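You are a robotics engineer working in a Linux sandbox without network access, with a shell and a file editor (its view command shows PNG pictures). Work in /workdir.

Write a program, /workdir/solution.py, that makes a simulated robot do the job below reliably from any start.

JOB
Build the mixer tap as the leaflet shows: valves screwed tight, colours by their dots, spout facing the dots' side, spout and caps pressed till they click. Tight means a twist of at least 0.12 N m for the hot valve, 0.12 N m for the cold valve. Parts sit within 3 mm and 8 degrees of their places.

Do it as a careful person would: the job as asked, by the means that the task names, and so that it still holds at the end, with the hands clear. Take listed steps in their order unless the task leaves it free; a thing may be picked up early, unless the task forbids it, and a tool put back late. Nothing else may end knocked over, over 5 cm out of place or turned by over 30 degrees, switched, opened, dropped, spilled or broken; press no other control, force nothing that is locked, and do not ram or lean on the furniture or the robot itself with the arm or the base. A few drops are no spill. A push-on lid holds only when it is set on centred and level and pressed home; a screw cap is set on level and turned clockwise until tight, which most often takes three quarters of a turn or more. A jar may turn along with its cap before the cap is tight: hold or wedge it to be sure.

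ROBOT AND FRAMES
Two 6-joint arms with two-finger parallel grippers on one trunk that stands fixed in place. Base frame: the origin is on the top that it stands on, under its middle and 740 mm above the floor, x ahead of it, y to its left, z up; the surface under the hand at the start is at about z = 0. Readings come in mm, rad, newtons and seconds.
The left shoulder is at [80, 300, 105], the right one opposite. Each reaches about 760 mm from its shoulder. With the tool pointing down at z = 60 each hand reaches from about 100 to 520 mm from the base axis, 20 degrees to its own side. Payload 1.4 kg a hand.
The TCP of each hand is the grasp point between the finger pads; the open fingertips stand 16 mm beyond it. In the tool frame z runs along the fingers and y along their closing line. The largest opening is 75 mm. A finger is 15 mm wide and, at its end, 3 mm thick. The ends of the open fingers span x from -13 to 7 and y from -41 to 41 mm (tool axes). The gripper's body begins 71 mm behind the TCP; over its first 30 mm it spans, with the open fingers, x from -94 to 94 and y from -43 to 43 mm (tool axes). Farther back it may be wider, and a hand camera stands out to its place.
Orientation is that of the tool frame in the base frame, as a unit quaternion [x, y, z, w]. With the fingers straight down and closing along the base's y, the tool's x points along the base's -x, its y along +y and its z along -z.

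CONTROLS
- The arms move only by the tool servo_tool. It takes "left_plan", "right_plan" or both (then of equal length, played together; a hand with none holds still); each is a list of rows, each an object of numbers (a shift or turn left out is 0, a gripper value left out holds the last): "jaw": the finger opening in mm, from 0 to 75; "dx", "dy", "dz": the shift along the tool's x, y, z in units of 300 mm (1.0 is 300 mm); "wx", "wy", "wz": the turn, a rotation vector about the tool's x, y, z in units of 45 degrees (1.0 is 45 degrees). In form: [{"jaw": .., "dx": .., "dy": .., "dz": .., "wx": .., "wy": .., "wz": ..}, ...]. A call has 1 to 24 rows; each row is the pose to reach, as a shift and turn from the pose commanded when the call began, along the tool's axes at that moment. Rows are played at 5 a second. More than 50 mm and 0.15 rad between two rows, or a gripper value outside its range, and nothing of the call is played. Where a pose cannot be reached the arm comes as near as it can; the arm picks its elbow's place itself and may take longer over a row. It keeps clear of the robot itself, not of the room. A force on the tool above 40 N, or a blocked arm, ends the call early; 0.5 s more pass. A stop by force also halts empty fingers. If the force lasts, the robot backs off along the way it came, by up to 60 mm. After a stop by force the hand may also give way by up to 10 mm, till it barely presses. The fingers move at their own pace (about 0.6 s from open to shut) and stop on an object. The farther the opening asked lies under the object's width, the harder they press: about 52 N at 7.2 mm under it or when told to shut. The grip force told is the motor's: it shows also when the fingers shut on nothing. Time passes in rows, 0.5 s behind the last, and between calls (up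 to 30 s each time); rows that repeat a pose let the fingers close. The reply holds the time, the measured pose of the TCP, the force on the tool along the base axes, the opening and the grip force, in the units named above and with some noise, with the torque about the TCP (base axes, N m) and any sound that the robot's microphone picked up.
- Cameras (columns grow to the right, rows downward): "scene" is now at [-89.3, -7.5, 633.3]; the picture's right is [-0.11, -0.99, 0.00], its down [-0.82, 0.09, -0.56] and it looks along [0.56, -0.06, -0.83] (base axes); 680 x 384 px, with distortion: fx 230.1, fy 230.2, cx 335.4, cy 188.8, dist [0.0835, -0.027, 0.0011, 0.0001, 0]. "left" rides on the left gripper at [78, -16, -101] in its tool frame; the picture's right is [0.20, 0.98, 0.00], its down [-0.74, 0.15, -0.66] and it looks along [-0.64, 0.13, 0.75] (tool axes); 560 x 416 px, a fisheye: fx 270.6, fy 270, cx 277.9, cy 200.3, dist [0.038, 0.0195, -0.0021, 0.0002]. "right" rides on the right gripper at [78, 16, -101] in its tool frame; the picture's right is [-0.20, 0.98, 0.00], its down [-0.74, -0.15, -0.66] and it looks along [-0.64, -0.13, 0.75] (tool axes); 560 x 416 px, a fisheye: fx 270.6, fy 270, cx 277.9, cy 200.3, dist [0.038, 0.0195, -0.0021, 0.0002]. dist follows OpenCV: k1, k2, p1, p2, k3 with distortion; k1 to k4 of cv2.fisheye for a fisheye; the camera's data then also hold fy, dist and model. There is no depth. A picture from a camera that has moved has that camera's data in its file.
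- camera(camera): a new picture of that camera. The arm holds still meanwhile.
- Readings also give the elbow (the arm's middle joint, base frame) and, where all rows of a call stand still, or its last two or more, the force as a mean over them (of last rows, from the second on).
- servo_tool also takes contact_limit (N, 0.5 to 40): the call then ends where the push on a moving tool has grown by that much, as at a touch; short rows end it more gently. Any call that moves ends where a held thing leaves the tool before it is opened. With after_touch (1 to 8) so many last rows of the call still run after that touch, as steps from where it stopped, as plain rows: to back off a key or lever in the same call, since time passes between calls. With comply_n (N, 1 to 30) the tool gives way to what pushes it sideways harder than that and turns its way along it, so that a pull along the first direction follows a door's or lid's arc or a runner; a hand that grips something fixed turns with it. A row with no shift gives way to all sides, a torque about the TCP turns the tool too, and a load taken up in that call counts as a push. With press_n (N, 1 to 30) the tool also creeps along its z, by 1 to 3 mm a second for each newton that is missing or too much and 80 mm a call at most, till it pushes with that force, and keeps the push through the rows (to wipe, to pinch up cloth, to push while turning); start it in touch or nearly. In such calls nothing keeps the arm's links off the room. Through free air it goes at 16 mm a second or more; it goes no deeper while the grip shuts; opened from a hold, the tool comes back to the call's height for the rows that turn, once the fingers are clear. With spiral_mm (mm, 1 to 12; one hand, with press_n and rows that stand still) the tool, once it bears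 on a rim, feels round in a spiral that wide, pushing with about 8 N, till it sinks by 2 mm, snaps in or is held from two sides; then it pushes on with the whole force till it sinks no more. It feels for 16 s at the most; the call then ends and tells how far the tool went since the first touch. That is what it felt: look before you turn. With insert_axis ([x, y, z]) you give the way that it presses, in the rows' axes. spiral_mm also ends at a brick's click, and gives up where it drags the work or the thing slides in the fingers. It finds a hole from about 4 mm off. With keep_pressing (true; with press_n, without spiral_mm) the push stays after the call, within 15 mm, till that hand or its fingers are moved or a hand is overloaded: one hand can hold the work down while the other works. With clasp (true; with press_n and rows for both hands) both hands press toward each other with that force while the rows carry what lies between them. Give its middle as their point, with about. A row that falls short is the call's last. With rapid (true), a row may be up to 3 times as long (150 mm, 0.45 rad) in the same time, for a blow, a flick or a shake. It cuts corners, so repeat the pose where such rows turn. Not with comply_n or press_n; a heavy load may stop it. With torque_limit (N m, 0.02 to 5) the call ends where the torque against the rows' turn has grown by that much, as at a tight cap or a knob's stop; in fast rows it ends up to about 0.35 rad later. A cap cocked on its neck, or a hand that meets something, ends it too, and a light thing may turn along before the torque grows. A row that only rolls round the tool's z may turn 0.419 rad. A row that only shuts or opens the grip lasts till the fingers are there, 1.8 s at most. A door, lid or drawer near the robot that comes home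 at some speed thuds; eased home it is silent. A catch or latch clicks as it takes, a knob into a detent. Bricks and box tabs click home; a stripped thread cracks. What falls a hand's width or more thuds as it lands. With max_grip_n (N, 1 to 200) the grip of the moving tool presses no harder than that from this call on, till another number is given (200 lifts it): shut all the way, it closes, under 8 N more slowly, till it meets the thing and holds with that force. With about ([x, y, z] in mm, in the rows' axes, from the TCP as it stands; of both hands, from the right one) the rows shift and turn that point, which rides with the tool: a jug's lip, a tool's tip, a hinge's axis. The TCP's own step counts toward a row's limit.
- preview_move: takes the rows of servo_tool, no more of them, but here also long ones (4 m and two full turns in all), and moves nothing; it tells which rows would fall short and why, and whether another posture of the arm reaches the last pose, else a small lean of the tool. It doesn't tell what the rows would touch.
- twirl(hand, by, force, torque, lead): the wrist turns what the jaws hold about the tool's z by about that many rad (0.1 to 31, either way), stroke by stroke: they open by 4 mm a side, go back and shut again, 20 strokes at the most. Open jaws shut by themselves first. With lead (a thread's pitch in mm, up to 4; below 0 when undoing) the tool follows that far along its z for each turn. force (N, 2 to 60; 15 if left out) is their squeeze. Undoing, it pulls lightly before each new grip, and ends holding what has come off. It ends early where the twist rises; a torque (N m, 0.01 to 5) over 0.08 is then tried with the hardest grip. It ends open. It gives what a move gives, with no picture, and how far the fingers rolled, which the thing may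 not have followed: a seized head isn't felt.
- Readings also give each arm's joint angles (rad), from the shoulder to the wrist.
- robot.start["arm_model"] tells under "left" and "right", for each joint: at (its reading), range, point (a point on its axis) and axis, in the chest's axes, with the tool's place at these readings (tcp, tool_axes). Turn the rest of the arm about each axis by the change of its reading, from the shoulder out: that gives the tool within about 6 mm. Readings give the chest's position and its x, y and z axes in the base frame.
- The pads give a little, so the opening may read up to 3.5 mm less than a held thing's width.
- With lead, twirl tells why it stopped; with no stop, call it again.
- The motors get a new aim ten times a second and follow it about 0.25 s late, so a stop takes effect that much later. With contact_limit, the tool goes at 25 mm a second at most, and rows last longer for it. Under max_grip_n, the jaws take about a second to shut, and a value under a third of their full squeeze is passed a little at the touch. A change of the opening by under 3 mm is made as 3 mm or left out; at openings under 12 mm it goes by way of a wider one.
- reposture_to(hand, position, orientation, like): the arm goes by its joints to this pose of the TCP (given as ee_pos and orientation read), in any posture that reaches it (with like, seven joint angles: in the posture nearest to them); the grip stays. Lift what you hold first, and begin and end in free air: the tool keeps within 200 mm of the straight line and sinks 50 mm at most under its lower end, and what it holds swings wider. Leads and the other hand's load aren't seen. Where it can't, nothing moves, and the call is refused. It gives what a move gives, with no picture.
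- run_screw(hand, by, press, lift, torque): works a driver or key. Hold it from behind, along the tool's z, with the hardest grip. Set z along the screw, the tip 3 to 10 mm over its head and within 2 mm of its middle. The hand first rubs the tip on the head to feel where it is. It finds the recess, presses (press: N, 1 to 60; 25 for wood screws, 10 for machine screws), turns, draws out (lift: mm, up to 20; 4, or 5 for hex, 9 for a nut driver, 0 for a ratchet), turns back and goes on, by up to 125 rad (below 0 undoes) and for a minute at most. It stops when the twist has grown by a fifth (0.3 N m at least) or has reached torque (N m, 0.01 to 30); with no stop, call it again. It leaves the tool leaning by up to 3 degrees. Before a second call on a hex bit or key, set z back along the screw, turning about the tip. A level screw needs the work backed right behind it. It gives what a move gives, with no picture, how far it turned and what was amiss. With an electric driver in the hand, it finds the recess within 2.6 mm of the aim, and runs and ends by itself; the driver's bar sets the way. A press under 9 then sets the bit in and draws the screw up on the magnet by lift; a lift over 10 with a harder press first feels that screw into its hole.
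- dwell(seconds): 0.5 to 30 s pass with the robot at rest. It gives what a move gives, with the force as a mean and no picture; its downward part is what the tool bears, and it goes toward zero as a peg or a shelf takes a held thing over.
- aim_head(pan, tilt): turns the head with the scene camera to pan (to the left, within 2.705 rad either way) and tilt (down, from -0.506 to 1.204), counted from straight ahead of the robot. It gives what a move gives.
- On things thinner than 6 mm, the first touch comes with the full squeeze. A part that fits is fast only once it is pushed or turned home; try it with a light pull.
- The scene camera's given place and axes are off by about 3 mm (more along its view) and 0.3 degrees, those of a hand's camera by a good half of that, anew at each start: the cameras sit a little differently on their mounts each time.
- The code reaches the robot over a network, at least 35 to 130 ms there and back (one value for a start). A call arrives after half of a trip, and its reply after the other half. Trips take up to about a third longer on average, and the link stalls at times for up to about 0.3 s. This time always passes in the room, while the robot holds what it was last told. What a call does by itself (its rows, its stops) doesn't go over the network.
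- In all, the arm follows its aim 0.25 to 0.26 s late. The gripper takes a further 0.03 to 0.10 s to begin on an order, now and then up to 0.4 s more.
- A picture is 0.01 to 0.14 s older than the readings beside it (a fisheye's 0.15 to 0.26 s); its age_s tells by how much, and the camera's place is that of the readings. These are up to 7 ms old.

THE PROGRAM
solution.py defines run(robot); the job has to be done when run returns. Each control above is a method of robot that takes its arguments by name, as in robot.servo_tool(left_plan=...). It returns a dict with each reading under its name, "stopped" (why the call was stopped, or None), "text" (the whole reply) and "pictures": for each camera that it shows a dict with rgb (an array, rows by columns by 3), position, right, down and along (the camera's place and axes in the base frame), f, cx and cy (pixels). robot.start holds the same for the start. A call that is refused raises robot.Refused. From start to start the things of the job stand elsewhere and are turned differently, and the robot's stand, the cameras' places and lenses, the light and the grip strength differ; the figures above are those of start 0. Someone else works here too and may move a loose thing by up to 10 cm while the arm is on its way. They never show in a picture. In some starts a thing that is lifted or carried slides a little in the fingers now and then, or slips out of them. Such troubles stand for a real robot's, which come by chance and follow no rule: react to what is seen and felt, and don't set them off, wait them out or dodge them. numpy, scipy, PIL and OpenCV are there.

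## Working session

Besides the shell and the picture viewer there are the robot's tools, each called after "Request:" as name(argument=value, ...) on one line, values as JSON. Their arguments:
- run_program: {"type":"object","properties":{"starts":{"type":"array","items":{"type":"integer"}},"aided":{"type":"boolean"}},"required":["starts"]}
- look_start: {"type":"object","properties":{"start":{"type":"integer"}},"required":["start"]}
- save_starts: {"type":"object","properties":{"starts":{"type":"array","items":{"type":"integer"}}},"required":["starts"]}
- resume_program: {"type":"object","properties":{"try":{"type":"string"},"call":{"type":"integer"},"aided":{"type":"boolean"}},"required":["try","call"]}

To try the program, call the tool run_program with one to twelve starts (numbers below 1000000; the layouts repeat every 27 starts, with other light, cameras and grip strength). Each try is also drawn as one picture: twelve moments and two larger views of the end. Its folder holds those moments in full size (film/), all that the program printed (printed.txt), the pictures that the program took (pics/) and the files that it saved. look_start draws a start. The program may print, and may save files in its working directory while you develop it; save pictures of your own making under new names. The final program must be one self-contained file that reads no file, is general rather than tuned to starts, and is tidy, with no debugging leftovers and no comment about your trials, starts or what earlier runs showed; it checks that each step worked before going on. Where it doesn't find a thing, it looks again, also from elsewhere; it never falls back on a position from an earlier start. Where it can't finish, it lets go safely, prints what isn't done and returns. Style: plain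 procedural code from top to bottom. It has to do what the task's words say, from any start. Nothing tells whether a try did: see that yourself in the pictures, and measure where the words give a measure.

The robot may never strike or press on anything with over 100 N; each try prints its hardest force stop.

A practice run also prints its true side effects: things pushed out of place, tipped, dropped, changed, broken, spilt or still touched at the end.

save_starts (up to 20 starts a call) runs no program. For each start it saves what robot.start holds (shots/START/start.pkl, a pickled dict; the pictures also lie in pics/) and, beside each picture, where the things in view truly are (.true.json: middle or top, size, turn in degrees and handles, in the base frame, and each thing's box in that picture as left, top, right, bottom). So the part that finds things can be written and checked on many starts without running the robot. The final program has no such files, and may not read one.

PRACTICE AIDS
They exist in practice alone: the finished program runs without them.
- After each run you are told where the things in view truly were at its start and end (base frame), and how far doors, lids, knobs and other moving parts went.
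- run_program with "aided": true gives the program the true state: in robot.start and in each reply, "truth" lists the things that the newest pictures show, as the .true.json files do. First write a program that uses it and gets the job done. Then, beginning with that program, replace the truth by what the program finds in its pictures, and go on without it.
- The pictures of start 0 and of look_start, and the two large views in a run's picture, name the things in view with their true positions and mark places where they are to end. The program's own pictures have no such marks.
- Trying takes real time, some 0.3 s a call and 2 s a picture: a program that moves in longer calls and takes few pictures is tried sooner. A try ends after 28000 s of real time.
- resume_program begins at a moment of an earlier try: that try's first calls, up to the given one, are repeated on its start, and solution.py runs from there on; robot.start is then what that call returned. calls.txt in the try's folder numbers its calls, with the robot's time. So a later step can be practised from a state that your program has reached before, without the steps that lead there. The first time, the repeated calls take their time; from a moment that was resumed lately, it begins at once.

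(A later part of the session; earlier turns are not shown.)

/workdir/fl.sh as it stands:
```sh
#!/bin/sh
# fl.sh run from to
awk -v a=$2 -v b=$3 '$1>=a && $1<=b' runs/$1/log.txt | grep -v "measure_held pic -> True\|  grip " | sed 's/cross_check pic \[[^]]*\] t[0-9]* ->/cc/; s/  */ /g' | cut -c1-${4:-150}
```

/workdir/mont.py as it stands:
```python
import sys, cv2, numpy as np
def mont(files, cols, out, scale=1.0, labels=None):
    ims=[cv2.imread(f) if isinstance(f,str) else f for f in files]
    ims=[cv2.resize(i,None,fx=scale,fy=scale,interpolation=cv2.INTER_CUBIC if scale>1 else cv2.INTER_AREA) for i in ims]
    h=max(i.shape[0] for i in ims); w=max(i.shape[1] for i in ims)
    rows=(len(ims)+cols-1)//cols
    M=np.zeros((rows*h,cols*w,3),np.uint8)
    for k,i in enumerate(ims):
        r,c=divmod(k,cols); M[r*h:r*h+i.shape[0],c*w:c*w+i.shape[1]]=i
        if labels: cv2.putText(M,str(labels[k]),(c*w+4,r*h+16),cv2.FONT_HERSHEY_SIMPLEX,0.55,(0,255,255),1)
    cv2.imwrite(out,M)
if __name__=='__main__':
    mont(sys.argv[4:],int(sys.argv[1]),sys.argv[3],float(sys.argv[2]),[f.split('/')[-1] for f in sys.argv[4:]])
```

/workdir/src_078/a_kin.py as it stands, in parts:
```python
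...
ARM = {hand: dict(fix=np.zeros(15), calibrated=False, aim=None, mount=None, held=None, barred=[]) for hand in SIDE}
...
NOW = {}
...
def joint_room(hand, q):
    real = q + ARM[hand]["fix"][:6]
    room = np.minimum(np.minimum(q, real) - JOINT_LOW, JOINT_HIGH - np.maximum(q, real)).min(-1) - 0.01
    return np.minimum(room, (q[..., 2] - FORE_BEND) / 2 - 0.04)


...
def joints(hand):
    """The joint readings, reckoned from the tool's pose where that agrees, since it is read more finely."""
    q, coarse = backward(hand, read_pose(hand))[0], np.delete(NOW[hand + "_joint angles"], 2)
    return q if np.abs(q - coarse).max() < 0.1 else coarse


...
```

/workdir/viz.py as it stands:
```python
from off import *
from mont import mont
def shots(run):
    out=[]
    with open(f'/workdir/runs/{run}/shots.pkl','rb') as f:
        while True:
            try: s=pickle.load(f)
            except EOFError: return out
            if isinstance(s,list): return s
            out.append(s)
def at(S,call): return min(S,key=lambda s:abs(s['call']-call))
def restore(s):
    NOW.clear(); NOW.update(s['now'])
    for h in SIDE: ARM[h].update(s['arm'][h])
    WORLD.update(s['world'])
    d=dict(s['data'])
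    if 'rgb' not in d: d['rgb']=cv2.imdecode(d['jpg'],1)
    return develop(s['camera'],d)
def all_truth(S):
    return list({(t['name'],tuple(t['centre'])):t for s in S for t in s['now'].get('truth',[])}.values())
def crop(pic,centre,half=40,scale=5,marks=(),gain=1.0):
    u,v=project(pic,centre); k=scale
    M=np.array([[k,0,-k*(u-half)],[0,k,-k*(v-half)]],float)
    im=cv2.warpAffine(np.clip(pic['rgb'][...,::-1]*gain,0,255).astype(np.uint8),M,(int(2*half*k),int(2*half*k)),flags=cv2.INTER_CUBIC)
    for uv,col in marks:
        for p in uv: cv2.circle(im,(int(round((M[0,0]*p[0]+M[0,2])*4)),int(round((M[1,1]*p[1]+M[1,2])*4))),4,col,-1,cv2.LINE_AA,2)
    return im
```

```bash
cd /workdir; python3 summ.py 080; grep -H -A1 "STOP" runs/080_*/log.txt | grep -v torque | grep -A1 -i "force\|blocked" | cut -c1-250
```

```text
080_start173 o10 calls 593 cpu 154 | 78:va-ho L h? coax!109 z0.12 | 155:va-co L w z0.36 | 236:co-ho L z-0.3 | 285:co-co L z-0.5 | 336:ha-ho L refit!339 pick_up!339 L z-0.5/-0 | 377:ha-co o2 L z-0.3/-3 | 427:ca-ho L w snap F0 z-0.9 | 463:sq-ha o z0.22/1 o z0.16/1 | 467:ca-co L w snap F0 z-0.8 | 502:sq-ha o z0.08/-2 o z0.14/-4 | 507:sp-No R w w z0.86/0 true0 t1 z0.07/0 z0.17/0 z0.12/0 z-0.0/0 z-0.0/-0 z-0.1/1 z-0.0/1 snap F22 z-2.4/-1 | 578:sq-ha o z0.13/-2 o z-0.0/-1 | 585:sq-ha o z0.18/1 o z0.20/2
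080_start174 o39 calls 850 cpu 249 | 180:va-ho L~ o L STOP@224(the held thing left th) pick_up!225 o L o R z-0.2 | 341:va-co R w z-0.3 | 433:co-ho R z-1.1 | 479:co-co R z-0.9 | 526:ha-ho R w z-0.1/0 | 575:ha-co R w z-0.4/-1 | 623:ca-ho R w snap F14 z-2.1 | 670:sq-ha o z-0.1/-4 o z-0.0/-7 take_again@674 o z-0.1/6 o z0.36/4 take_again@691 o z-0.1/-1 o z-0.1/-1 | 708:ca-co R w snap F17 z-0.8 | 756:sq-ha o z0.18/2 o z0.19/2 | 761:sp-No R w w w z1.18/-2 z2.19/-0 true1 t0 z-0.1/-1 z-0.2/-1 z0.18/0 z0.03/0 z-0.1/0 snap F24 z-2.8/-0 | 838:sq-ha o z-0.1/-1 o z-0.2/-3 | 843:sq-ha o z0.02/2 o z-0.0/1
080_start175 o15 calls 797 cpu 217 | 111:va-ho L z0.35 | 188:va-co L~ o L c? w z0.33 | 303:co-ho L z-0.0 | 354:co-co L refit!356 pick_up!356 L z-0.5 | 406:ha-ho L z-0.1/1 | 446:ha-co L drag@446 L drag@449 refit!451 o L drag@453 p4 p4 p4 o L drag@472 p4 p4 o L drag@493 p4 STOP@505(the force on the tool ) p4 o L drag@510 p4 p4 p4 o L drag@527 p4 p4 p4 p4 p4 p4 p4 o L back_out!567 w z-0.6/-1 | 598:ca-ho L w reach@619 w snap F12 z-0.9 | 649:sq-ha o z0.29/-2 o z-0.0/1 | 655:ca-co L w snap F24 z-0.6 | 711:sq-ha o z-0.1/-4 o z0.06/-2 | 717:sp-No R w w z0.33/1 true0 t1 z0.17/1 z0.14/1 z0.05/1 z-0.1/0 z-0.1/0 snap F17 z-1.2/-1 | 781:sq-ha o z0.22/-2 o z-0.1/-2 | 788:sq-ha o z-0.2/-5 o z-0.0/2 o z0.08/1
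080_start176 o24 calls 778 cpu 232 | 158:va-ho L coax!186 z0.17 | 234:va-co L z0.23 | 310:co-ho L z-0.9 | 357:co-co L z-0.9 | 404:ha-ho L back_out!405 pick_up!405 L back_out!405 pick_up!405 L w miss@443 miss@462 feed!471 miss@498 miss@517 feed!521 z-0.2/-1 | 557:ha-co R refit!562 pick_up!562 o R w c? z-0.2/0 | 612:ca-ho L w snap F0 z-1.4 | 650:sq-ha o z-0.0/3 o z-0.1/1 | 656:ca-co L w snap F0 z-0.8 | 696:sq-ha o z-0.3/-3 o z-0.0/-3 | 701:sp-No R w w z1.19/1 true0 t0 z-0.7/1 z-0.1/0 z-0.5/0 z-0.1/0 snap F18 z-1.2/-1 | 763:sq-ha o z0.03/1 o z0.19/1 | 770:sq-ha o z-0.1/2 o z-0.0/1
080_start177 o31 calls 793 cpu 204 | 183:va-ho L coax!220 z-0.7 | 269:va-co L~ o L w c? w c? z0.36 | 386:co-ho L z-1.3 | 432:co-co L z-1.2 | 476:ha-ho L STOP@490(the force on the tool ) STOP@493(the force on the tool ) feed!493 z-0.7/-1 | 522:ha-co L z-1.0/-0 | 561:ca-ho R h? w snap F16 z-1.1 | 619:sq-ha o z-0.2/-1 o z0.17/0 | 626:ca-co L w w c? c? snap F21 z-0.9 | 680:sq-ha o z-0.0/-2 o z0.03/-2 | 685:sp-No R w w z1.71/-1 true0 t1 z-0.0/-1 z0.08/-0 z0.34/0 z-2.8/-1 z-0.0/-0 z0.28/0 z0.35/0 snap F19 z-2.7/-1 | 761:sq-ha o z0.02/-5 o z-0.1/-4 take_again@768 o z0.07/-5 o z0.04/-1 | 785:sq-ha o z0.19/-1 o z0.00/-1
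080_start178 o9 calls 820 cpu 193 | 101:va-ho L z-0.2 | 191:va-co L~ STOP@208(the held thing left th) put_down!208 o R~ o R w STOP@384(the held thing left th) STOP@392(the held thing left th) STOP@398(the held thing left th) z-0.0 | 407:co-ho R STOP@417(the held thing left th) pick_up!418 R z-1.1 | 466:co-co o R z-1.0 | 510:ha-ho R z-0.4/3 | 543:ha-co R w c? w z-0.3/-3 | 589:ca-ho R drag@589 p4 p4 p4 p4 p4 o R w snap F18 z-1.3 | 657:sq-ha o z0.29/0 o z-0.0/3 | 664:ca-co R w snap F16 z-2.2 | 718:sq-ha o z0.02/2 o z0.02/3 | 724:sp-No L refit!729 w w z-1.7/1 true0 t4 z-2.9/1 z2.22/2 z0.03/-2 z-1.1/-2 z-0.7/-1 z-0.7/-0 z-1.0/0 z-1.8/0 STOP@798(the force on the tool ) snap F23 z-2.1/-0 | 804:sq-ha o z0.09/3 o z0.88/2 | 811:sq-ha o z0.16/1 o z0.13/1
080_start179 o4 calls 723 cpu 218 | 74:va-ho L~ o L w z0.08 | 179:va-co L~ o R z0.38 | 286:co-ho L z-0.4 | 333:co-co L z-0.8 | 382:ha-ho L w z-0.3/-1 | 427:ha-co L refit!429 pick_up!429 L w z-0.4/2 | 479:ca-ho L w snap F0 z-1.3 | 514:sq-ha o z-0.1/2 o z0.31/2 | 519:ca-co L w snap F14 z-1.6 | 567:sq-ha o z-0.2/-1 o z-0.1/-1 | 572:sp-No R w w w z2.38/-0 true0 t1 z0.13/-0 z0.17/-0 z0.08/0 z0.03/0 z0.02/-0 z-0.0/-1 z0.01/-0 z0.00/0 z0.13/-1 STOP@649(the force on the tool ) F28 o z1.17/-3 o z4.35/-2 o z4.58/-4 press_again@663 take_again@663 w z-3.7/-3 z0.29/-2 z0.58/-1 true0 t2 z0.05/0 z0.00/-0 z-0.0/0 z-0.0/0 z-0.2/0 z-0.0/0 snap F22 press_again!708 z-1.1/-0 | 709:sq-ha o z-0.1/3 o z0.06/4 | 716:sq-ha o z-0.1/0 o z0.14/-1
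080_start180 o21 calls 770 cpu 205 | 133:va-ho L~ pick_up!144 o L coax!177 z0.27 | 223:va-co L~ o L w z0.44 | 339:co-ho L z-0.5 | 385:co-co R z-0.8 | 435:ha-ho L z-0.3/1 | 475:ha-co L z-0.3/-0 | 513:ca-ho L pick_up!516 L drag@516 p4 p4 p4 o L w w snap F19 z-0.6 | 593:sq-ha o z-0.2/2 o z0.18/2 | 597:ca-co L w c? snap F8 z-1.4 | 648:sq-ha o z-0.1/3 o z0.12/1 | 654:sp-No R refit!659 w w z2.21/0 true0 t1 z0.18/0 z0.15/1 z0.37/-0 z0.28/0 z0.31/0 z0.06/0 z-0.0/0 snap F19 z-1.2/-1 | 732:sq-ha o z0.12/2 o z0.05/1 | 739:sq-ha o z-0.0/7 o z0.48/7 take_again@745 o z0.20/-0 o z-0.1/3
080_start181 o11 calls 729 cpu 180 | 92:va-ho L~ o2 L w c? z0.28 | 215:va-co L held@225 pick_up!228 o L~ o L w z0.05 | 340:co-ho L z-0.2 | 388:co-co R z-0.5 | 439:ha-ho L z0.23/-1 | 481:ha-co L w z-0.6/-2 | 527:ca-ho L w snap F11 z-0.6 | 576:sq-ha o z0.07/4 o z-0.0/6 take_again@581 o z-0.2/-5 o z-0.1/2 o z0.18/-2 | 603:ca-co L w snap F0 z-0.3 | 642:sq-ha o z-0.1/-3 o z0.12/-2 | 646:sp-No R w w nw nw nw nw true0 t2 snap F21 z-2.4/2 | 715:sq-ha o z0.32/-4 o z-0.0/-4 | 722:sq-ha o z-0.1/-1 o z0.10/-1
080_start182 o9 calls 689 cpu 183 | 88:va-ho L~ o L STOP@125(the held thing left th) pick_up!126 o L~ o L w z-0.3 | 237:va-co L w reach@285 z0.10 | 327:co-ho L z-1.0 | 375:co-co L refit!377 pick_up!377 L z-0.6 | 422:ha-ho L z-0.1/1 | 463:ha-co L z-0.3/0 | 504:ca-ho L w snap F11 z-0.9 | 550:sq-ha o z-0.1/3 o z-0.2/3 | 555:ca-co L w snap F18 z-0.8 | 601:sq-ha o z0.15/-2 o z-0.1/-2 | 605:sp-No R w w z0.94/1 true0 t0 z-0.0/1 z-0.1/1 z-0.2/1 z0.02/-0 z0.01/-1 z0.07/-0 z0.34/-0 snap F23 z-1.3/0 | 675:sq-ha o z0.29/3 o z0.12/3 | 682:sq-ha o z0.02/-1 o z0.11/-3
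080_start183 o27 calls 775 cpu 221 | 149:va-ho L~ o L coax!205 z0.00 | 256:va-co L~ h? h? o L w z-0.2 | 363:co-ho L z-1.2 | 418:co-co L refit!420 pick_up!420 L z-0.8 | 469:ha-ho L w zNone o z0.27/-1 | 523:ha-co R reach@536 held@536 reach@538 reach@541 w z-0.3/3 | 576:ca-ho R w snap F24 z-0.5 | 634:sq-ha o z-0.0/-2 o z-0.0/-2 | 642:ca-co L w c? snap F20 z-0.9 | 695:sq-ha o z0.04/0 o z0.25/1 | 699:sp-No R w w z2.66/-1 true-1 t1 z0.15/-1 z0.44/-1 z-1.3/-0 z-0.2/-0 snap F13 z-2.4/-1 | 761:sq-ha o z0.10/-3 o z0.17/-2 | 768:sq-ha o z0.16/2 o z0.04/1
080_start184 o22 calls 782 cpu 168 | 143:va-ho L w z0.06 | 231:va-co L w z0.22 | 314:co-ho L z-0.4 | 364:co-co L z-0.8 | 415:ha-ho L z-0.0/3 | 457:ha-co R STOP@474(the held thing left th) feed!474 o4 is_upturned!486 R w z-0.1/-2 | 533:ca-ho L w snap F23 z-2.0 | 595:sq-ha o z0.10/5 o z-0.0/5 take_again@600 o z0.35/0 o z-0.1/-0 | 617:ca-co L w c? c? snap F21 z-1.4 | 668:sq-ha o z0.08/0 o z0.01/-7 o z-0.1/-3 take_again@676 o z-0.1/2 o z0.12/3 | 699:sp-No R w w z1.97/0 true0 t1 z0.08/0 z0.18/0 z0.14/0 z0.03/0 z0.22/0 z0.21/0 snap F19 z-1.4/-1 | 767:sq-ha o z0.17/-0 o z0.10/-0 | 774:sq-ha o z-0.1/2 o z0.07/0
runs/080_start175/log.txt: 505    STOP stopped in row 8 (left hand): the force on the tool passed its limit at 40 N (the readings are from after the stop); the commanded pose is now the measured one 
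runs/080_start175/log.txt- 505      at stop [('at [726.5 276.9  29. ] F [ 6.1 -0.3 -0.1] w 8.8', [0.01, 0.12, -0.04])]
--
runs/080_start177/log.txt: 490    STOP stopped in row 6 (left hand): the force on the tool passed its limit at 43 N (the readings are from after the stop); the commanded pose is now the measured one 
runs/080_start177/log.txt- 490      at stop [('at [587.  502.1  25.7] F [-6.2 -2.9 -7.2] w 57.2', [-0.03, 0.09, 0.05])]
--
runs/080_start177/log.txt: 493     STOP stopped in row 2 (left hand): the force on the tool passed its limit at 40 N (the readings are from after the stop); the commanded pose is now the measured one 
runs/080_start177/log.txt- 493       at stop [('at [586.7 498.5  31.7] F [1.3 1.1 0.3] w 57.2', [-0.02, 0.01, -0.02])]
--
runs/080_start178/log.txt: 798     STOP stopped in row 2 (left hand): the force on the tool passed its limit at 44 N (the readings are from after the stop); the commanded pose is now the measured one 
runs/080_start178/log.txt- 798       at stop [('at [442.7   0.7 107.1] F [-15.7  12.4  13.6] w 18.2', [-0.16, -0.23, 0.09])]
--
runs/080_start179/log.txt: 649     STOP stopped in row 2 (right hand): the force on the tool passed its limit at 40 N (the readings are from after the stop); the commanded pose is now the measured one 
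runs/080_start179/log.txt- 649       at stop [('at [330.6 111.7 126.2] F [-6.2 -7.2  7.5] w 18.3', [0.01, -0.12, 0.01])]
```

View /workdir/runs/080_start179/film.png

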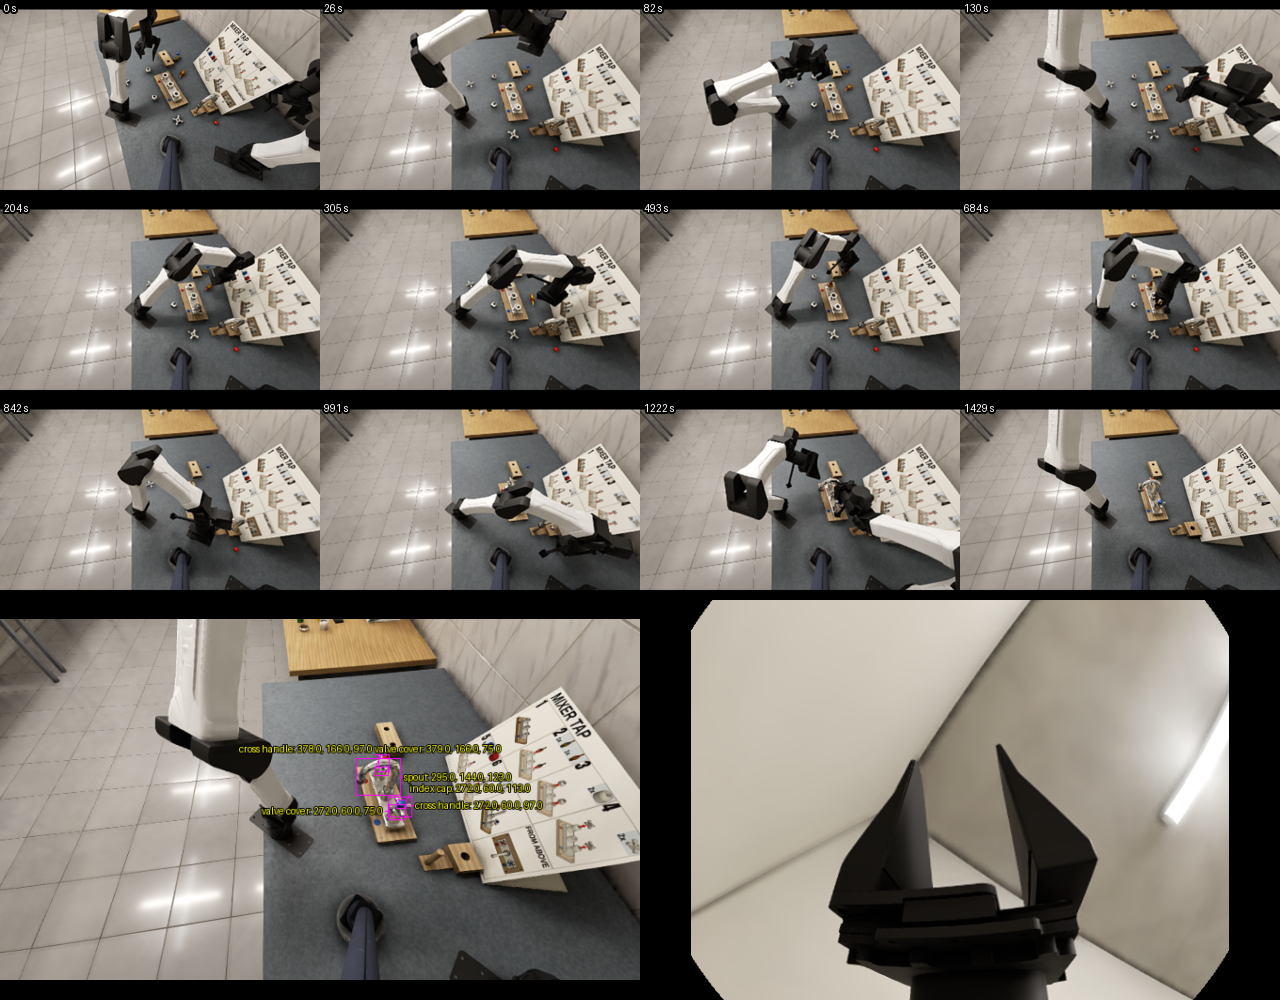

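```bash
cd /workdir; python3 - <<'E'
from viz import *
S=shots('080_start179')
print([(t['name'],t['centre']) for t in S[-1]['now']['truth'] if 'cap' in t['name']],[(t['name'],t['centre']) for t in S[-3]['now']['truth'] if 'cap' in t['name']])
E
./fl.sh 080_start177 476 500 200; ./fl.sh 080_start178 378 408 200;  ./fl.sh 080_start176 404 470 170
```

```text
[('index cap', [378.0, 166.0, 113.0]), ('index cap', [272.0, 60.0, 113.0])] [('index cap', [378.0, 166.0, 113.0]), ('index cap', [272.0, 60.0, 113.0])]
 476 off_seat pic cover [276.9 58.4 62. ] t0 -> [-1.29, 0.005, 5.0] 
 476 mount -> True 
 476 parts [' spout [ 293.5 -137. 7. ] t0', 'cold cap [458. 376.5 0. ] t0', ' handle [170.7 184.5 -0.1] t0', 'hot cap [ 85.2 -53.6 0.1] t0', ' handle [581.2 495.8 -0.4] t0']
 476 mount handle hot
 476 plan_for [ handle [170.7 184.5 -0.1] t0, handle [581.2 495.8 -0.4] t0] hot -> [ handle [581.2 495.8 -0.4] t0, plan left w57 j75 s-0.4 tool [577.2 492.5 18.8] lean 20] 
 476 pick_up handle [581.2 495.8 -0.4] t0 plan left w57 j75 s-0.4 tool [577.2 492.5 18.8] lean 20
 479 refit pic handle [581.2 495.8 -0.4] t0 -> True 
 488 lower left [583.7 500.5 17. ] t160 6 [-0.3 -0.2 0.9] 8 -> True at [586.3 501.3 17.9] F [-2.2 -1. 4.3] w 74.9
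 490 STOP stopped in row 6 (left hand): the force on the tool passed its limit at 43 N (the readings are from after the stop); the commanded pose is now the measured one 
 490 at stop [('at [587. 502.1 25.7] F [-6.2 -2.9 -7.2] w 57.2', [-0.03, 0.09, 0.05])]
 492 measure_held -> True shift [-0.1 -0. -2. ] turn [ 0.6 -0.4 -0.4]
 492 pick_up -> True 
 492 put_in_place left hot False
 492 feed left [-75. 0. 88.5] t0
 493 STOP stopped in row 2 (left hand): the force on the tool passed its limit at 40 N (the readings are from after the stop); the commanded pose is now the measured one 
 493 at stop [('at [586.7 498.5 31.7] F [1.3 1.1 0.3] w 57.2', [-0.02, 0.01, -0.02])]
 493 feed -> False 
 494 feed left [-75. 0. 88.5] t0
 498 observe own -> sd 1.1 b0.3 foot [-75.6 -0.7 122.2] t0.7 y91.1 [-73.4 -3.1 131. ] y0 t1
 379 STOP stopped in row 8 (right hand): the torque grew by the amount asked; the commanded pose is now the measured one 
 379 at stop [('at [507.7 -5.7 80.5] F [2.3 2.2 1.7] w 20.9', [-0.02, 0.06, -0.05])]
 384 STOP stopped in row 7 (right hand): the held thing left the tool; the commanded pose is now the measured one 
 384 at stop [('at [495. -17.5 71.9] F [-1. -0.6 0.1] w 0.0', [0.03, 0.05, -0.03])]
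 391 STOP stopped in row 3 (right hand): the torque grew by the amount asked; the commanded pose is now the measured one 
 391 at stop [('at [516.7 -12.3 82.1] F [-5.7 -1.8 -2.4] w 22.6', [0.02, -0.02, 0.23])]
 392 STOP stopped in row 5 (right hand): the held thing left the tool; the commanded pose is now the measured one 
 392 at stop [('at [495.6 -17.5 72.7] F [-0.6 -1. -0.3] w 0.0', [-0.01, 0.06, 0.01])]
 397 STOP stopped in row 3 (right hand): the torque grew by the amount asked; the commanded pose is now the measured one 
 397 at stop [('at [517.1 -13.2 79.8] F [-6.8 -3.9 -0.2] w 21.1', [0.06, -0.03, 0.06])]
 398 STOP stopped in row 5 (right hand): the held thing left the tool; the commanded pose is now the measured one 
 398 at stop [('at [501.4 -20.9 73.5] F [2.2 0.3 0.3] w 0.0', [-0.09, 0.06, -0.02])]
 403 STOP stopped in row 2 (right hand): the torque grew by the amount asked; the commanded pose is now the measured one 
 403 at stop [('at [517.2 -12.7 80. ] F [-7.8 -2.8 -4. ] w 21.1', [0.04, -0.07, -0.02])]
 404 STOP stopped in row 3 (right hand): the torque grew by the amount asked; the commanded pose is now the measured one 
 404 at stop [('at [515.9 -14.9 80. ] F [-7.2 -4.3 -2.9] w 21.1', [0.09, 0.04, 0.0])]
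 406 screw_down -> True 
 407 off_seat pic cold valve [519.3 -0.2 42. ] t0 -> [-0.07, -0.002, 5.0] 
 407 mount -> True 
 407 parts [' spout [647.6 151. 7. ] t0', ' cover [ 454.4 -169.6 -0. ] t1', ' cover [305.6 134.6 -0.1] t1', ' handle [ 538.8 -181.2 -0.4] t0', 'hot cap [732.9 -7. -0.1] t0', 'cold cap [ 92.1 -41.6 0.7
 407 mount cover hot
 407 plan_for [ cover [ 454.4 -169.6 -0. ] t1, cover [305.6 134.6 -0.1] t1] hot -> [ cover [ 454.4 -169.6 -0. ] t1, plan right w37 j55 s-0.4 tool [ 450.7 -173.4 19.2] lean 20] 
 407 pick_up cover [ 454.4 -169.6 -0. ] t1 plan right w37 j55 s-0.4 tool [ 450.7 -173.4 19.2] lean 20
 404 off_seat pic cover [276.3 59.6 62. ] t0 -> [-0.97, -0.000, 5.0] 
 404 mount -> True 
 404 parts [' spout [ 292.5 -136. 7. ] t0', 'cold cap [433.1 336.4 0.1] t0', 'hot cap [ 107.6 -108.5 -0. ] t0', ' handle [ 141.1 -168.1 -0.5] t0', ' handle [683.7 336.3 -
 404 mount handle hot
 404 plan_for [ handle [ 141.1 -168.1 -0.5] t0, handle [683.7 336.3 -0.5] t0] hot -> [ handle [ 141.1 -168.1 -0.5] t0, plan left w57 j75 s-0.6 tool [ 146.7 -165.5 18.3] l
 404 pick_up handle [ 141.1 -168.1 -0.5] t0 plan left w57 j75 s-0.6 tool [ 146.7 -165.5 18.3] lean 30
 404 back_out left None
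 405 back_out -> None 
 405 pick_up -> False 
 405 plan_for [ handle [ 141.1 -168.1 -0.5] t0, handle [683.7 336.3 -0.5] t0] hot -> [ handle [ 141.1 -168.1 -0.5] t0, plan left w57 j75 s-0.6 tool [ 147.2 -165.3 17.6] l
 405 pick_up handle [ 141.1 -168.1 -0.5] t0 plan left w57 j75 s-0.6 tool [ 147.2 -165.3 17.6] lean 38
 405 back_out left None
 405 back_out -> None 
 405 pick_up -> False 
 405 plan_for [ handle [ 141.1 -168.1 -0.5] t0, handle [683.7 336.3 -0.5] t0] hot -> [ handle [683.7 336.3 -0.5] t0, plan left w57 j75 s-0.7 tool [676.8 334.7 17. ] lean 
 405 pick_up handle [683.7 336.3 -0.5] t0 plan left w57 j75 s-0.7 tool [676.8 334.7 17. ] lean 44
 408 refit pic handle [683.7 336.3 -0.5] t0 -> True 
 415 lower left [680.5 336.6 16.7] t136 6 [-0.7 -0.2 0.7] 8 -> True at [681.1 336.3 17.3] F [-6.4 0.3 0.1] w 74.8
 419 measure_held -> True shift [ 1.2 0.8 -1.9] turn [0.2 1. 1.3]
 419 pick_up -> True 
 419 put_in_place left hot False
 419 feed left [-75. 0. 88.5] t0
 423 observe own -> sd 1.4 b0.6 foot [-77.7 -2.3 121.9] t0.9 y90.3 [-74.3 -6.9 132. ] y-1 t0
 425 watch -> True eye [-34. 103. 310.]
 426 observe oth -> sd 0.6 b0.3 foot [-77.2 -3.5 121.8] t1.0 y90.8 [-74.3 -6.9 131. ] y-1 t0
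 430 observe own -> sd 0.7 b0.6 foot [-75.1 -0.1 118.3] t0.2 y89.9 [-70.8 -3.3 128. ] y-2 t1
 431 observe oth -> sd 0.5 b0.3 foot [-74.7 -0.2 118.3] t0.2 y90.0 [-70.8 -3.3 128. ] y-2 t1
 435 lower left [381.6 167.1 126.8] t136 -> True at [381.8 166.2 127. ] F [ 0.8 0.1 -0.1] w 57.1
 439 lower left [381.7 167.1 102.3] t136 -> False at [383.1 165. 121.8] F [-5.6 3.5 12.5] w 56.8
 442 observe own -> sd 1.2 b0.6 foot [-75.8 1.9 105.1] t0.7 y89.4 [-72.2 -1.9 115. ] y-2 t13
 443 observe oth -> sd 0.6 b0.3 foot [-75.7 1.9 105.1] t0.8 y88.9 [-72.2 -1.9 115. ] y-2 t13
 443 nudge_up
 446 observe own -> sd 0.6 b0.6 foot [-73.8 -0.4 120.6] t1.5 y88.9 [-72.2 -4.8 130. ] y-2 t14
 447 observe oth -> sd 0.5 b0.3 foot [-73.9 -0.5 120.7] t1.6 y88.6 [-72.2 -4.8 130. ] y-2 t14
 452 lower left [380.7 167.1 126.8] t135 -> True at [381.1 166.9 127.3] F [ 1.3 -0.2 0.6] w 56.8
 458 lower left [380.8 167.1 102.3] t135 -> False at [381.9 165.8 116.7] F [-7.6 5.4 15.2] w 56.8
 461 observe own -> sd 1.2 b0.6 foot [-75.8 2.1 105. ] t0.5 y89.9 [-72.9 -2.6 114. ] y-1 t10
 462 observe oth -> sd 0.6 b0.3 foot [-75.6 2. 105. ] t0.5 y89.7 [-72.9 -2.6 114. ] y-1 t10
 462 nudge_up
 465 observe own -> sd 0.7 b0.7 foot [-73.6 -3.7 120.7] t1.7 y89.8 [-70.8 -7.6 130. ] y-1 t12
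 466 observe oth -> sd 0.5 b0.3 foot [-73.6 -4. 120.8] t1.7 y89.7 [-70.8 -7.6 130. ] y-1 t12
 470 observe own -> sd 1.1 b0.6 foot [-75. -2.6 119. ] t14.7 y90.4 [-72.2 -4.8 128. ] y0 t10
```

```bash
cd /workdir; python3 - <<'E'
from viz import *
S=shots('080_start177')
ims=[]
for c in (479,492):
    s=at(S,c); pic=restore(s); print(s['call'],joints('left'),joint_room('left',joints('left')),ARM['left']['fix'][:6],NOW['left_ft_force'],NOW['left_elbow'])
    ims.append(pic['rgb'][...,::-1].copy())
mont(ims,2,'v/a.png')
E
sed -n 486,496p runs/080_start177/calls.txt | cut -c1-200; ls runs/080_start177/film
```

```text
479 [-0.35  0.94  0.67  1.11  1.67  0.26] 0.17283316100148136 [-0.01  0.   -0.01  0.09  0.02  0.04] [0.6, 0.8, 0.8] [278.9, 381.0, 260.1]
492 [-0.36  1.11  0.47  1.11  1.67  0.26] 0.07601618061673301 [-0.01  0.   -0.01  0.09  0.02  0.04] [-7.7, -3.5, -3.9] [300.0, 391.1, 221.0]
486 1141.6 s servo_tool
487 1142.8 s servo_tool
488 1143.9 s servo_tool
489 1145.2 s servo_tool
490 1147.2 s servo_tool
491 1148.3 s servo_tool
492 1148.4 s camera
493 1151.7 s servo_tool
494 1152.9 s servo_tool
495 1159.1 s servo_tool
496 1160.2 s servo_tool
00_0s.png
01_26s.png
02_87s.png
03_139s.png
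04_252s.png
05_362s.png
06_577s.png
07_796s.png
08_983s.png
09_1159s.png
10_1425s.png
11_1625s.png
```

View /workdir/v/a.png

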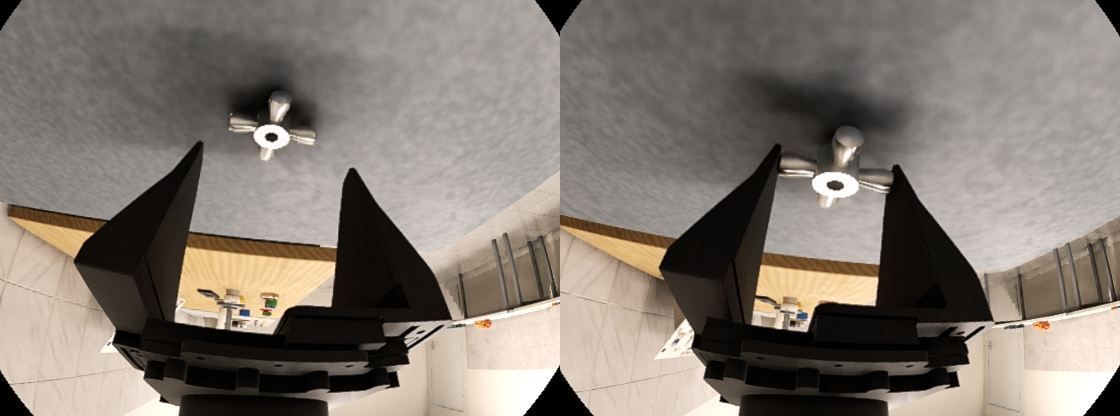

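```bash
cd /workdir; cp -r src src_080; grep -l Traceback runs/07[3-9]*/log.txt runs/08*/log.txt; grep -h "Warning" runs/07[3-9]*/printed.txt runs/08*/printed.txt | sort | uniq -c; cat src/e_picture.py src/f_search.py src/h_survey.py
```

```text
# ------------------------------------------------------------------ pictures

MIDDLE = np.array([330.0, 0.0, 0.0])


def project(picture, P):
    """Pixels of points given in the base frame."""
    x, y, z = np.moveaxis((P - picture["eye"]) @ picture["axes"], -1, 0)
    k = picture["dist"]
    if picture["model"] == "fisheye":
        r = np.hypot(x, y) + 1e-9
        angle = np.arctan2(r, z)
        a2 = np.minimum(angle, 1.5) ** 2
        scale = angle * (1 + a2 * (k[0] + a2 * (k[1] + a2 * (k[2] + a2 * k[3])))) / r
        u, v = x * scale, y * scale
    else:
        x, y = x / np.maximum(z, 1), y / np.maximum(z, 1)
        r2 = np.minimum(x * x + y * y, 3.5)
        scale = 1 + r2 * (k[0] + r2 * (k[1] + r2 * k[4]))
        u = x * scale + 2 * k[2] * x * y + k[3] * (r2 + 2 * x * x)
        v = y * scale + k[2] * (r2 + 2 * y * y) + 2 * k[3] * x * y
    return np.stack([picture["cx"] + picture["f"] * u, picture["cy"] + picture["fy"] * v], -1)


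def sample(image, uv, how=cv2.INTER_LINEAR):
    """The image's values at these pixels; zero outside it."""
    flat = np.clip(uv, -50, 2000).reshape(-1, 2).astype(np.float32)
    values = cv2.remap(image, np.resize(flat, (len(flat) // 1024 + 1, 1024, 2)), None, how)
    return values.reshape((-1,) + image.shape[2:])[:len(flat)].reshape(uv.shape[:-1] + image.shape[2:])


def usable(picture, uv):
    return sample(picture["open"], uv, cv2.INTER_NEAREST) > 0


def hidden(eye, P, solids, start=2.5):
    """Which points have a solid between them and the eye."""
    span = length(eye - P)
    rays, hit = unit(eye - P), np.zeros(len(P), bool)
    for shape in solids:
        size = length(shape[1] + shape[3] * FLAT)
        t = ((shape[0] - P) * rays).sum(-1)
        k = np.nonzero(~hit & (length(P + t[:, None] * rays - shape[0]) < size) & (t > -size))[0]
        t = np.maximum(t[k] - size, start)
        for _ in range(14):
            if not len(k):
                break
            gap = solid_distance(shape, P[k] + t[:, None] * rays[k])
            hit[k[(gap < 0.05) & (t < span[k])]] = True
            going = (gap >= 0.05) & (gap < 3 * size)
            k, t = k[going], (t + 1.1 * gap + 0.3)[going]
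    return hit


def cover_up(picture, balls):
    """Takes the hull of these balls out of the picture's usable area."""
    spokes = unit(np.array([(x, y, z) for x in (-1, 0, 1) for y in (-1, 0, 1) for z in (-1, 0, 1)]))
    P = (balls[:, None, :3] + balls[:, None, 3:] * spokes).reshape(-1, 3)
    P = P[unit(P - picture["eye"]) @ picture["axes"][:, 2] > 0.2]
    if len(P) > 2:
        cv2.fillConvexPoly(picture["open"], cv2.convexHull(np.round(project(picture, P)).astype(np.int32)), 0)


def cover_tool(picture, hand, tool, margin, body):
    """Takes a hand's fingers, and so many balls of its body, out of the picture's usable area."""
    balls, count = tool_balls(hand, opening(hand)) + [0, 0, 0, margin], len(FINGER)
    balls[:, :3] = tool[0] + balls[:, :3] @ tool[1].T
    for group in (balls[:count], balls[count:2 * count], balls[2 * count:2 * count + body]):
        cover_up(picture, group)


def place_camera(picture):
    """Sets a hand camera's place from the newest calibration."""
    if picture["camera"] in SIDE:
        picture["eye"], picture["axes"] = true_camera(picture["camera"], picture["q"])


def ramp(values, low, high):
    return np.clip((values - low) / (high - low), 0, 1)


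def stuff_maps(picture, level, warm, red):
    """How much each pixel looks like each material, from 0 to 1. Brightness counts against the table nearby."""
    small, spread = level[::4, ::4], picture["f"] * 12 / max(picture["eye"][2], 150)
    grey = (np.abs(cv2.blur(warm, (5, 5))) < 0.03)[::4, ::4] & (picture["open"][::4, ::4] > 0)
    shade = np.ones_like(small)
    for low, high in ((0.5, 1.8), (0.7, 1.35), (0.8, 1.2)):
        weight = (grey & (small > low * shade) & (small < high * shade)).astype(np.float32)
        shade = (cv2.GaussianBlur(weight * small, (0, 0), spread) + 0.004 * shade) / (cv2.GaussianBlur(weight, (0, 0), spread) + 0.004)
    bright = level / cv2.resize(shade, level.shape[::-1])
    light, dark, plain = ramp(bright, 1.12, 1.35), ramp(bright, 0.5, 0.3), ramp(np.abs(warm), 0.13, 0.08)
    ruddy = ramp(red - 0.55 * warm, 0.02, 0.1) * ramp(red, 0.12, 0.25)
    return dict(table=ramp(np.abs(warm), 0.07, 0.035) * (1 - light) * (1 - dark), metal=np.maximum(light, 0.6 * dark) * plain,
                dark=dark, paper=ramp(bright, 1.2, 1.5) * plain, wood=ramp(warm, 0.06, 0.11) * ramp(warm, 0.3, 0.22), red=ruddy,
                brass=ramp(warm, 0.12, 0.24) * (1 - ruddy), blue=ramp(warm, -0.04, -0.13))


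def table_colour(picture, rgb):
    """The colour of the bare table: the largest cool and evenly tinted share of what lies in its plane."""
    P = np.stack(np.meshgrid(np.arange(-50, 800, 11.0), np.arange(-700, 700, 11.0), 0), -1).reshape(-1, 3)
    P = P[usable(picture, project(picture, P)) & (length(P - (WORLD["board"] or (MIDDLE,))[0]) < 450)]
    P = P[~hidden(picture["eye"], P, table_solids())]
    colours = sample(cv2.blur(rgb, (5, 5)), project(picture, P)) if len(P) > 30 else rgb[picture["open"] > 0]
    colours = colours[colours.sum(1) >= np.percentile(colours.sum(1), 15)] + 1
    tint = (colours[:, 0] - colours[:, 2]) / colours.sum(1)
    cool = np.percentile(tint, 25)
    for _ in range(3):
        bare = np.abs(tint - cool) <= max(0.018, np.abs(tint - cool).min())
        cool = np.median(tint[bare])
    return np.median(colours[bare], 0)


def develop(camera, data):
    """A picture with the table's colour turned to (1, 1, 1), and the robot masked out or listed as solids in the way.

    Bright light washes the colours out. The head's search goes by them alone, so its pictures get their contrast back."""
    given = np.array(data["position"], float), turn(turn_vector(np.array([data["right"], data["down"], data["along"]]).T))
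    picture = dict(data, camera=camera, eye=given[0], axes=given[1], solids=[])
    rgb = data["rgb"].astype(np.float32)
    picture["open"] = np.zeros(rgb.shape[:2], np.uint8)
    picture["open"][2:-2, 2:-2] = 1
    if camera in SIDE:
        rows, columns = np.indices(rgb.shape[:2])
        picture["open"][np.hypot(columns - data["cx"], rows - data["cy"]) > 292] = 0
        picture["q"] = joints(camera)
        if ARM[camera]["held"]:
            picture["solids"] = moved(hand_solids(camera), tool_pose(camera))
        else:
            cover_tool(picture, camera, chain(given, inverse(ARM[camera]["mount"])), 1.5, 21)
        place_camera(picture)
    for hand in set(SIDE) - {camera}:
        if camera in SIDE and not is_parked(hand):
            picture["solids"] += arm_solids(hand, joints(hand))
            continue
        tool, arm = arm_balls(hand, joints(hand))
        links = np.c_[np.vstack([arm_foot(hand) + 30 * UP, arm]), np.r_[45, ARM_RADII]]
        for i in range(len(links) - 1):
            cover_up(picture, links[i:i + 2])
        cover_tool(picture, hand, tool, 10, 99)
    table = table_colour(picture, rgb)
    contrast = 1.0 if camera in SIDE else max(1.0, float(table.mean()) / 92)
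    image = cv2.GaussianBlur((rgb / table) ** contrast, (0, 0), 0.7)
    total = image.sum(2) + 0.35
    warm, red = (image[..., 0] - image[..., 2]) / total, (image[..., 0] - image[..., 1]) / total
    picture.update(image=image, warm=warm, red=red)
    picture["stuff"] = stuff_maps(picture, image.mean(2), warm, red)
    return picture


def photograph(camera):
    return develop(camera, call("camera", camera=camera)["pictures"][camera])


def note_mounts(start):
    for hand in SIDE:
        data = start["pictures"][hand]
        axes = turn(turn_vector(np.array([data["right"], data["down"], data["along"]]).T))
        ARM[hand]["mount"] = np.array([77.7, -16.1 * SIDE[hand], -101.0]), read_pose(hand)[1].T @ axes


# ------------------------------------------------------------------ coarse search by material

def patch(xs, ys, z):
    return np.stack(np.meshgrid(xs, ys, float(z)), -1).reshape(-1, 3)


def circle(radius, z, count, first=0.0):
    a = first + np.linspace(0, 2 * np.pi, count, endpoint=False)
    return np.c_[radius * np.cos(a), radius * np.sin(a), np.full(count, float(z))]


def frame(half_x, half_y, count):
    return np.vstack([patch(np.linspace(-half_x, half_x, count), [-half_y, half_y], 0),
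                      patch([-half_x, half_x], [-half_y / 2, half_y / 2], 0)])


def on_leaflet(xs, heights):
    return np.vstack([patch(xs, [-96.5 + 0.505 * z], z) for z in heights])


# Groups of (material, weight, points) about a thing's middle. A lying valve points its stem along x.
PATTERNS = {
    "board": [("wood", 0.4, np.vstack([patch([-128, -105, -45, -15, 15, 45, 105, 128], [-46], 15),
                                       patch(np.linspace(-128, 128, 6), [47], 15), patch([-126, 126], [-20, 20], 15)])),
              ("table", 0.3, frame(146, 66, 7)), ("red", 0.15, circle(3, 15, 3) + [-75, -41, 0]),
              ("blue", 0.15, circle(3, 15, 3) + [75, -41, 0])],
    "leaflet": [("paper", 0.5, on_leaflet(np.linspace(-202, 202, 11), [6])), ("paper", 0.15, on_leaflet([-204, 204], [50, 110, 170])),
                ("table", 0.25, patch(np.linspace(-200, 200, 9), [-104], 0)), ("table", 0.1, on_leaflet([-219, 219], [6, 30]))],
    "block": [("wood", 0.65, np.vstack([patch([-68, -40, -13, 13, 40, 68], [-23, 23], 26), patch([-66, 0, 66], [0], 26)])),
              ("table", 0.35, frame(89, 44, 5))],
    "stand": [("wood", 0.3, patch([-28, 0, 28], [-24, 24], 26)), ("wood", 0.2, patch([-14, 14], [-55, -75, -101], 7)),
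              ("wood", 0.1, np.array([[0, -90, 26], [0, -90, 50]])), ("table", -0.15, SPOUT_LINE[1:-1:2].round() + 7 * UP),
              ("table", 0.25, np.vstack([patch([-49, 49], [-15, 15], 0), patch([-32, 32], [-65, -100], 0), patch([0], [44, -120], 0)]))],
    "cover": [("dark", 0.45, circle(3.5, 26, 5)), ("dark", -0.25, circle(11, 24, 8)), ("table", -0.15, circle(11, 24, 8)),
              ("table", 0.15, circle(29, 10, 12))],
    "handle": [("metal", 0.6, np.vstack([circle(r, 10, 4) for r in (8, 15, 21, 25)])),
               ("table", 0.3, np.vstack([circle(r, 10, 4, np.pi / 4) for r in (23, 29)])), ("table", 0.1, circle(38, 10, 8))],
}
for side, colour in (("hot", "red"), ("cold", "blue")):
    PATTERNS[side + " cap"] = [(colour, 0.65, circle(4, 10, 5)), ("table", 0.35, circle(19, 6, 8))]
    PATTERNS[side + " valve"] = [
        ("brass", 0.35, np.vstack([patch([-26, -20], [-5, 0, 5], 14), patch([-13, -6], [-8, 0, 8], 13)])),
        (colour, 0.25, patch([4, 8], [-2, 2], 11)), (colour, 0.05, patch([-31], [-3, 3], 16)), ("brass", 0.1, patch([17, 24, 31], [0], 8)),
        ("brass", -0.25, np.vstack([patch([-27, -8], [-19, 19], 12), patch([8, 24], [-13, 13], 9), patch([-45], [0], 12)]))]
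PATTERNS["lying cover"] = [("metal", 0.7, np.vstack([circle(5, 22, 5), circle(11, 20, 8)])), ("metal", -0.3, circle(30, 18, 12))]
PATTERNS["open cover"] = [("paper", 0.6, circle(16.2, 26, 16)), ("paper", -0.4, circle(22.5, 26, 16))]
SPOUT_PATTERN = [
    ("paper", 0.5, np.vstack([SPOUT_ARC[::2], [(0, 0, z) for z in range(25, 100, 14)], SPOUT_LINE[-1] + 8 * UP])),
    ("brass", 0.25, np.array([(0, y, z) for y in (-5, 5) for z in (4, 13)])),
    ("paper", -0.25, np.array([(0, y, z) for y in (22, -22, -68, -112) for z in (50, 80, 110)] + [(0, -45, 130), (0, -45, 174)]))]
for name, way in (("left spout", -1), ("right spout", 1)):
    PATTERNS[name] = [(material, weight, chain(on_side("spout", 0, 0, way), (points, np.eye(3)))[0] * FLAT + 14 * UP)
                      for material, weight, points in SPOUT_PATTERN]
SEARCH_TURNS = {"board": (360, 4), "handle": (90, 10), "hot valve": (360, 10), "cold valve": (360, 10),
                "left spout": (360, 6), "right spout": (360, 6)}


def cover_solids(picture, solids, grown=3.0):
    """The picture without the areas where these solids show."""
    picture = dict(picture, open=picture["open"].copy())
    for centre, half, R, radius in solids:
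        corners = np.vstack([patch([-half[0], half[0]], [-half[1], half[1]], z) for z in (-half[2], half[2])])
        P = centre + (corners[:, None] + circle(radius, 0, 8)).reshape(-1, 3) @ R.T
        cover_up(picture, np.c_[P, np.full(len(P), grown)])
    return picture


def evidence(pictures, P, material):
    """From 1 where the points show this material to -1 where they don't; about 0 where no picture sees them."""
    total, seen = 0, 0
    for picture in pictures:
        uv = project(picture, P)
        known = usable(picture, uv)
        total, seen = total + known * (2 * sample(picture["stuff"][material], uv) - 1), seen + known
    return np.where(seen > 0, total / np.maximum(seen, 1), 0 if material == "table" else -0.3).astype(np.float32)


def on_table(P, margin):
    if WORLD["edges"] is None:
        return np.ones(P.shape[:-1], bool)
    xy = ((P - WORLD["board"][0]) @ WORLD["board"][1])[..., :2]
    return ((xy > WORLD["edges"][0] + margin) & (xy < WORLD["edges"][1] - margin)).all(-1)


def table_edge(pictures, outward):
    """How far from the board the table's colour ends in one of the board's directions."""
    origin, axes = WORLD["board"]
    distances = np.arange(150, 900, 6.0)
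    P = origin + (distances[:, None, None] * outward + np.arange(-330, 450, 10.0)[:, None] * np.abs(outward[[1, 0, 2]])) @ axes.T
    votes = 0
    for picture in pictures:
        uv = project(picture, P)
        bare = sample(cv2.blur(picture["warm"], (5, 5)), uv) < 0.011
        votes = votes + (usable(picture, uv) * np.where(bare, 1, -1)).sum(1)
    tally = np.cumsum(votes + 0.01)
    beyond = np.maximum.accumulate(tally) - tally > 1.5 * np.abs(votes).max()
    return distances[np.argmax(np.where(np.cumsum(beyond) > 0, -np.inf, tally))] + 3


def locate(pictures, name, centre, extent, step, yaws=None, count=1):
    """The best places of a pattern within a square of the table, as pairs of score and pose."""
    pattern = PATTERNS[name]
    yaws = np.radians(np.arange(0, *SEARCH_TURNS.get(name, (1, 1)))) if yaws is None else yaws
    inner = int(extent / step)
    pad = int(max(length(points[:, :2]).max() for _, _, points in pattern) / step) + 2
    ticks = np.arange(-inner - pad, inner + pad + 1) * step
    grid = np.stack(np.meshgrid(centre[0] + ticks, centre[1] + ticks, 0, indexing="ij"), -1)[:, :, 0]
    layers = {(material, z) for material, _, points in pattern for z in points[:, 2]}
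    maps = {(material, z): evidence(pictures, grid + z * UP, material) for material, z in layers}
    size = 2 * inner + 1
    best, best_yaw = np.full((size, size), -9, np.float32), np.zeros((size, size))
    for yaw in yaws:
        score = np.zeros((size, size), np.float32)
        for material, weight, points in pattern:
            cells = np.round((points @ rot(2, yaw).T)[:, :2] / step).astype(int) + pad
            score += weight / len(points) * sum(maps[material, z][i:i + size, j:j + size] for (i, j), z in zip(cells, points[:, 2]))
        best_yaw[score > best] = yaw
        best = np.maximum(best, score)
    best, found = cv2.GaussianBlur(best, (0, 0), 0.7), []
    best[~on_table(grid[pad:-pad, pad:-pad], 10)] = -9
    for _ in range(count):
        i, j = np.unravel_index(best.argmax(), best.shape)
        found.append((float(best[i, j]), (grid[i + pad, j + pad], rot(2, best_yaw[i, j]))))
        cv2.circle(best, (int(j), int(i)), int(20 / step), -9, -1)
    return found


# ------------------------------------------------------------------ survey of the table

PLATES = [solid(arm_foot(hand), [38, 103, 3]) for hand in SIDE]


def find_fixture(pictures, name, turns, least, extent=340):
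    """How well a fixture shows at these turns from the board and within extent of it. Notes it if that is well enough."""
    yaws = turns + (yaw_of(WORLD["board"][1]) if WORLD["board"] else 0)
    rough = locate(pictures, name, WORLD["board"][0] if WORLD["board"] else MIDDLE, extent, 5, yaws)[0][1]
    score, pose = locate(pictures, name, rough[0], 14, 2, yaw_of(rough[1]) + np.radians(np.arange(-4, 5)))[0]
    if score > least:
        WORLD["fixtures"][name] = pose
    return score


def without(pictures, *names):
    solids = [s for name in names if name in WORLD["fixtures"] for s in moved(SOLIDS[name], WORLD["fixtures"][name])]
    return [cover_solids(picture, solids) for picture in pictures]


def find_station(pictures):
    """Finds the board, the leaflet, the table's edges and the spout's stand; False if in doubt. Beyond may be walls."""
    WORLD.update(board=None, edges=None, fixtures={})
    pictures = [cover_solids(picture, POST + PLATES) for picture in pictures]
    scores = [find_fixture(pictures, "board", np.radians(np.arange(0, 360, 4)), 0.25, 600)]
    if "board" not in WORLD["fixtures"]:
        return False
    board = WORLD["board"] = WORLD["board_guess"] = WORLD["fixtures"]["board"]
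    pictures = without(pictures, "board")
    scores.append(find_fixture(pictures, "leaflet", np.radians(np.arange(-24, 25, 3)), 0.1, 500))
    WORLD["edges"] = [sign * np.array([table_edge(without(pictures, "leaflet"), sign * way) for way in np.eye(3)[:2]])
                      for sign in (-1, 1)]
    (left, front), (right, back) = WORLD["edges"]
    for name, x, y, turned in (("wall", 0, back, 0), ("wall 2", left - 45, 0, 1), ("wall 3", right + 45, 0, -1)):
        WORLD["fixtures"][name] = chain(board, (np.array([x, y, 0]), rot(2, turned * np.pi / 2)))
    cells = WORLD["cells"] = board[0] + patch(np.arange(left + 40, right - 30, 50), np.arange(front + 40, back - 30, 50), 0) @ board[1].T
    WORLD["spots"] = cells[(length(cells - board[0]) < 480) & on_table(cells, 85)]
    scores.append(find_fixture(pictures, "stand", YAWS[::6], 0.3))
    find_fixture(without(pictures, "stand"), "block", YAWS[:7:6], 0.45)
    return min(scores) > 0.45


def survey_station():
    """Looks over the table with the head, and again from other angles while something is in doubt."""
    pictures = []
    for pans, tilt in (((-0.65, 0.0, 0.65), 1.0), ((-1.0, -0.3, 0.3, 1.0), 0.8), ((-0.5, 0.5), 1.2)):
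        for pan in pans:
            call("aim_head", pan=pan, tilt=tilt)
            pictures.append(photograph("scene"))
        if find_station(pictures):
            break
    return "stand" in WORLD["fixtures"]
```

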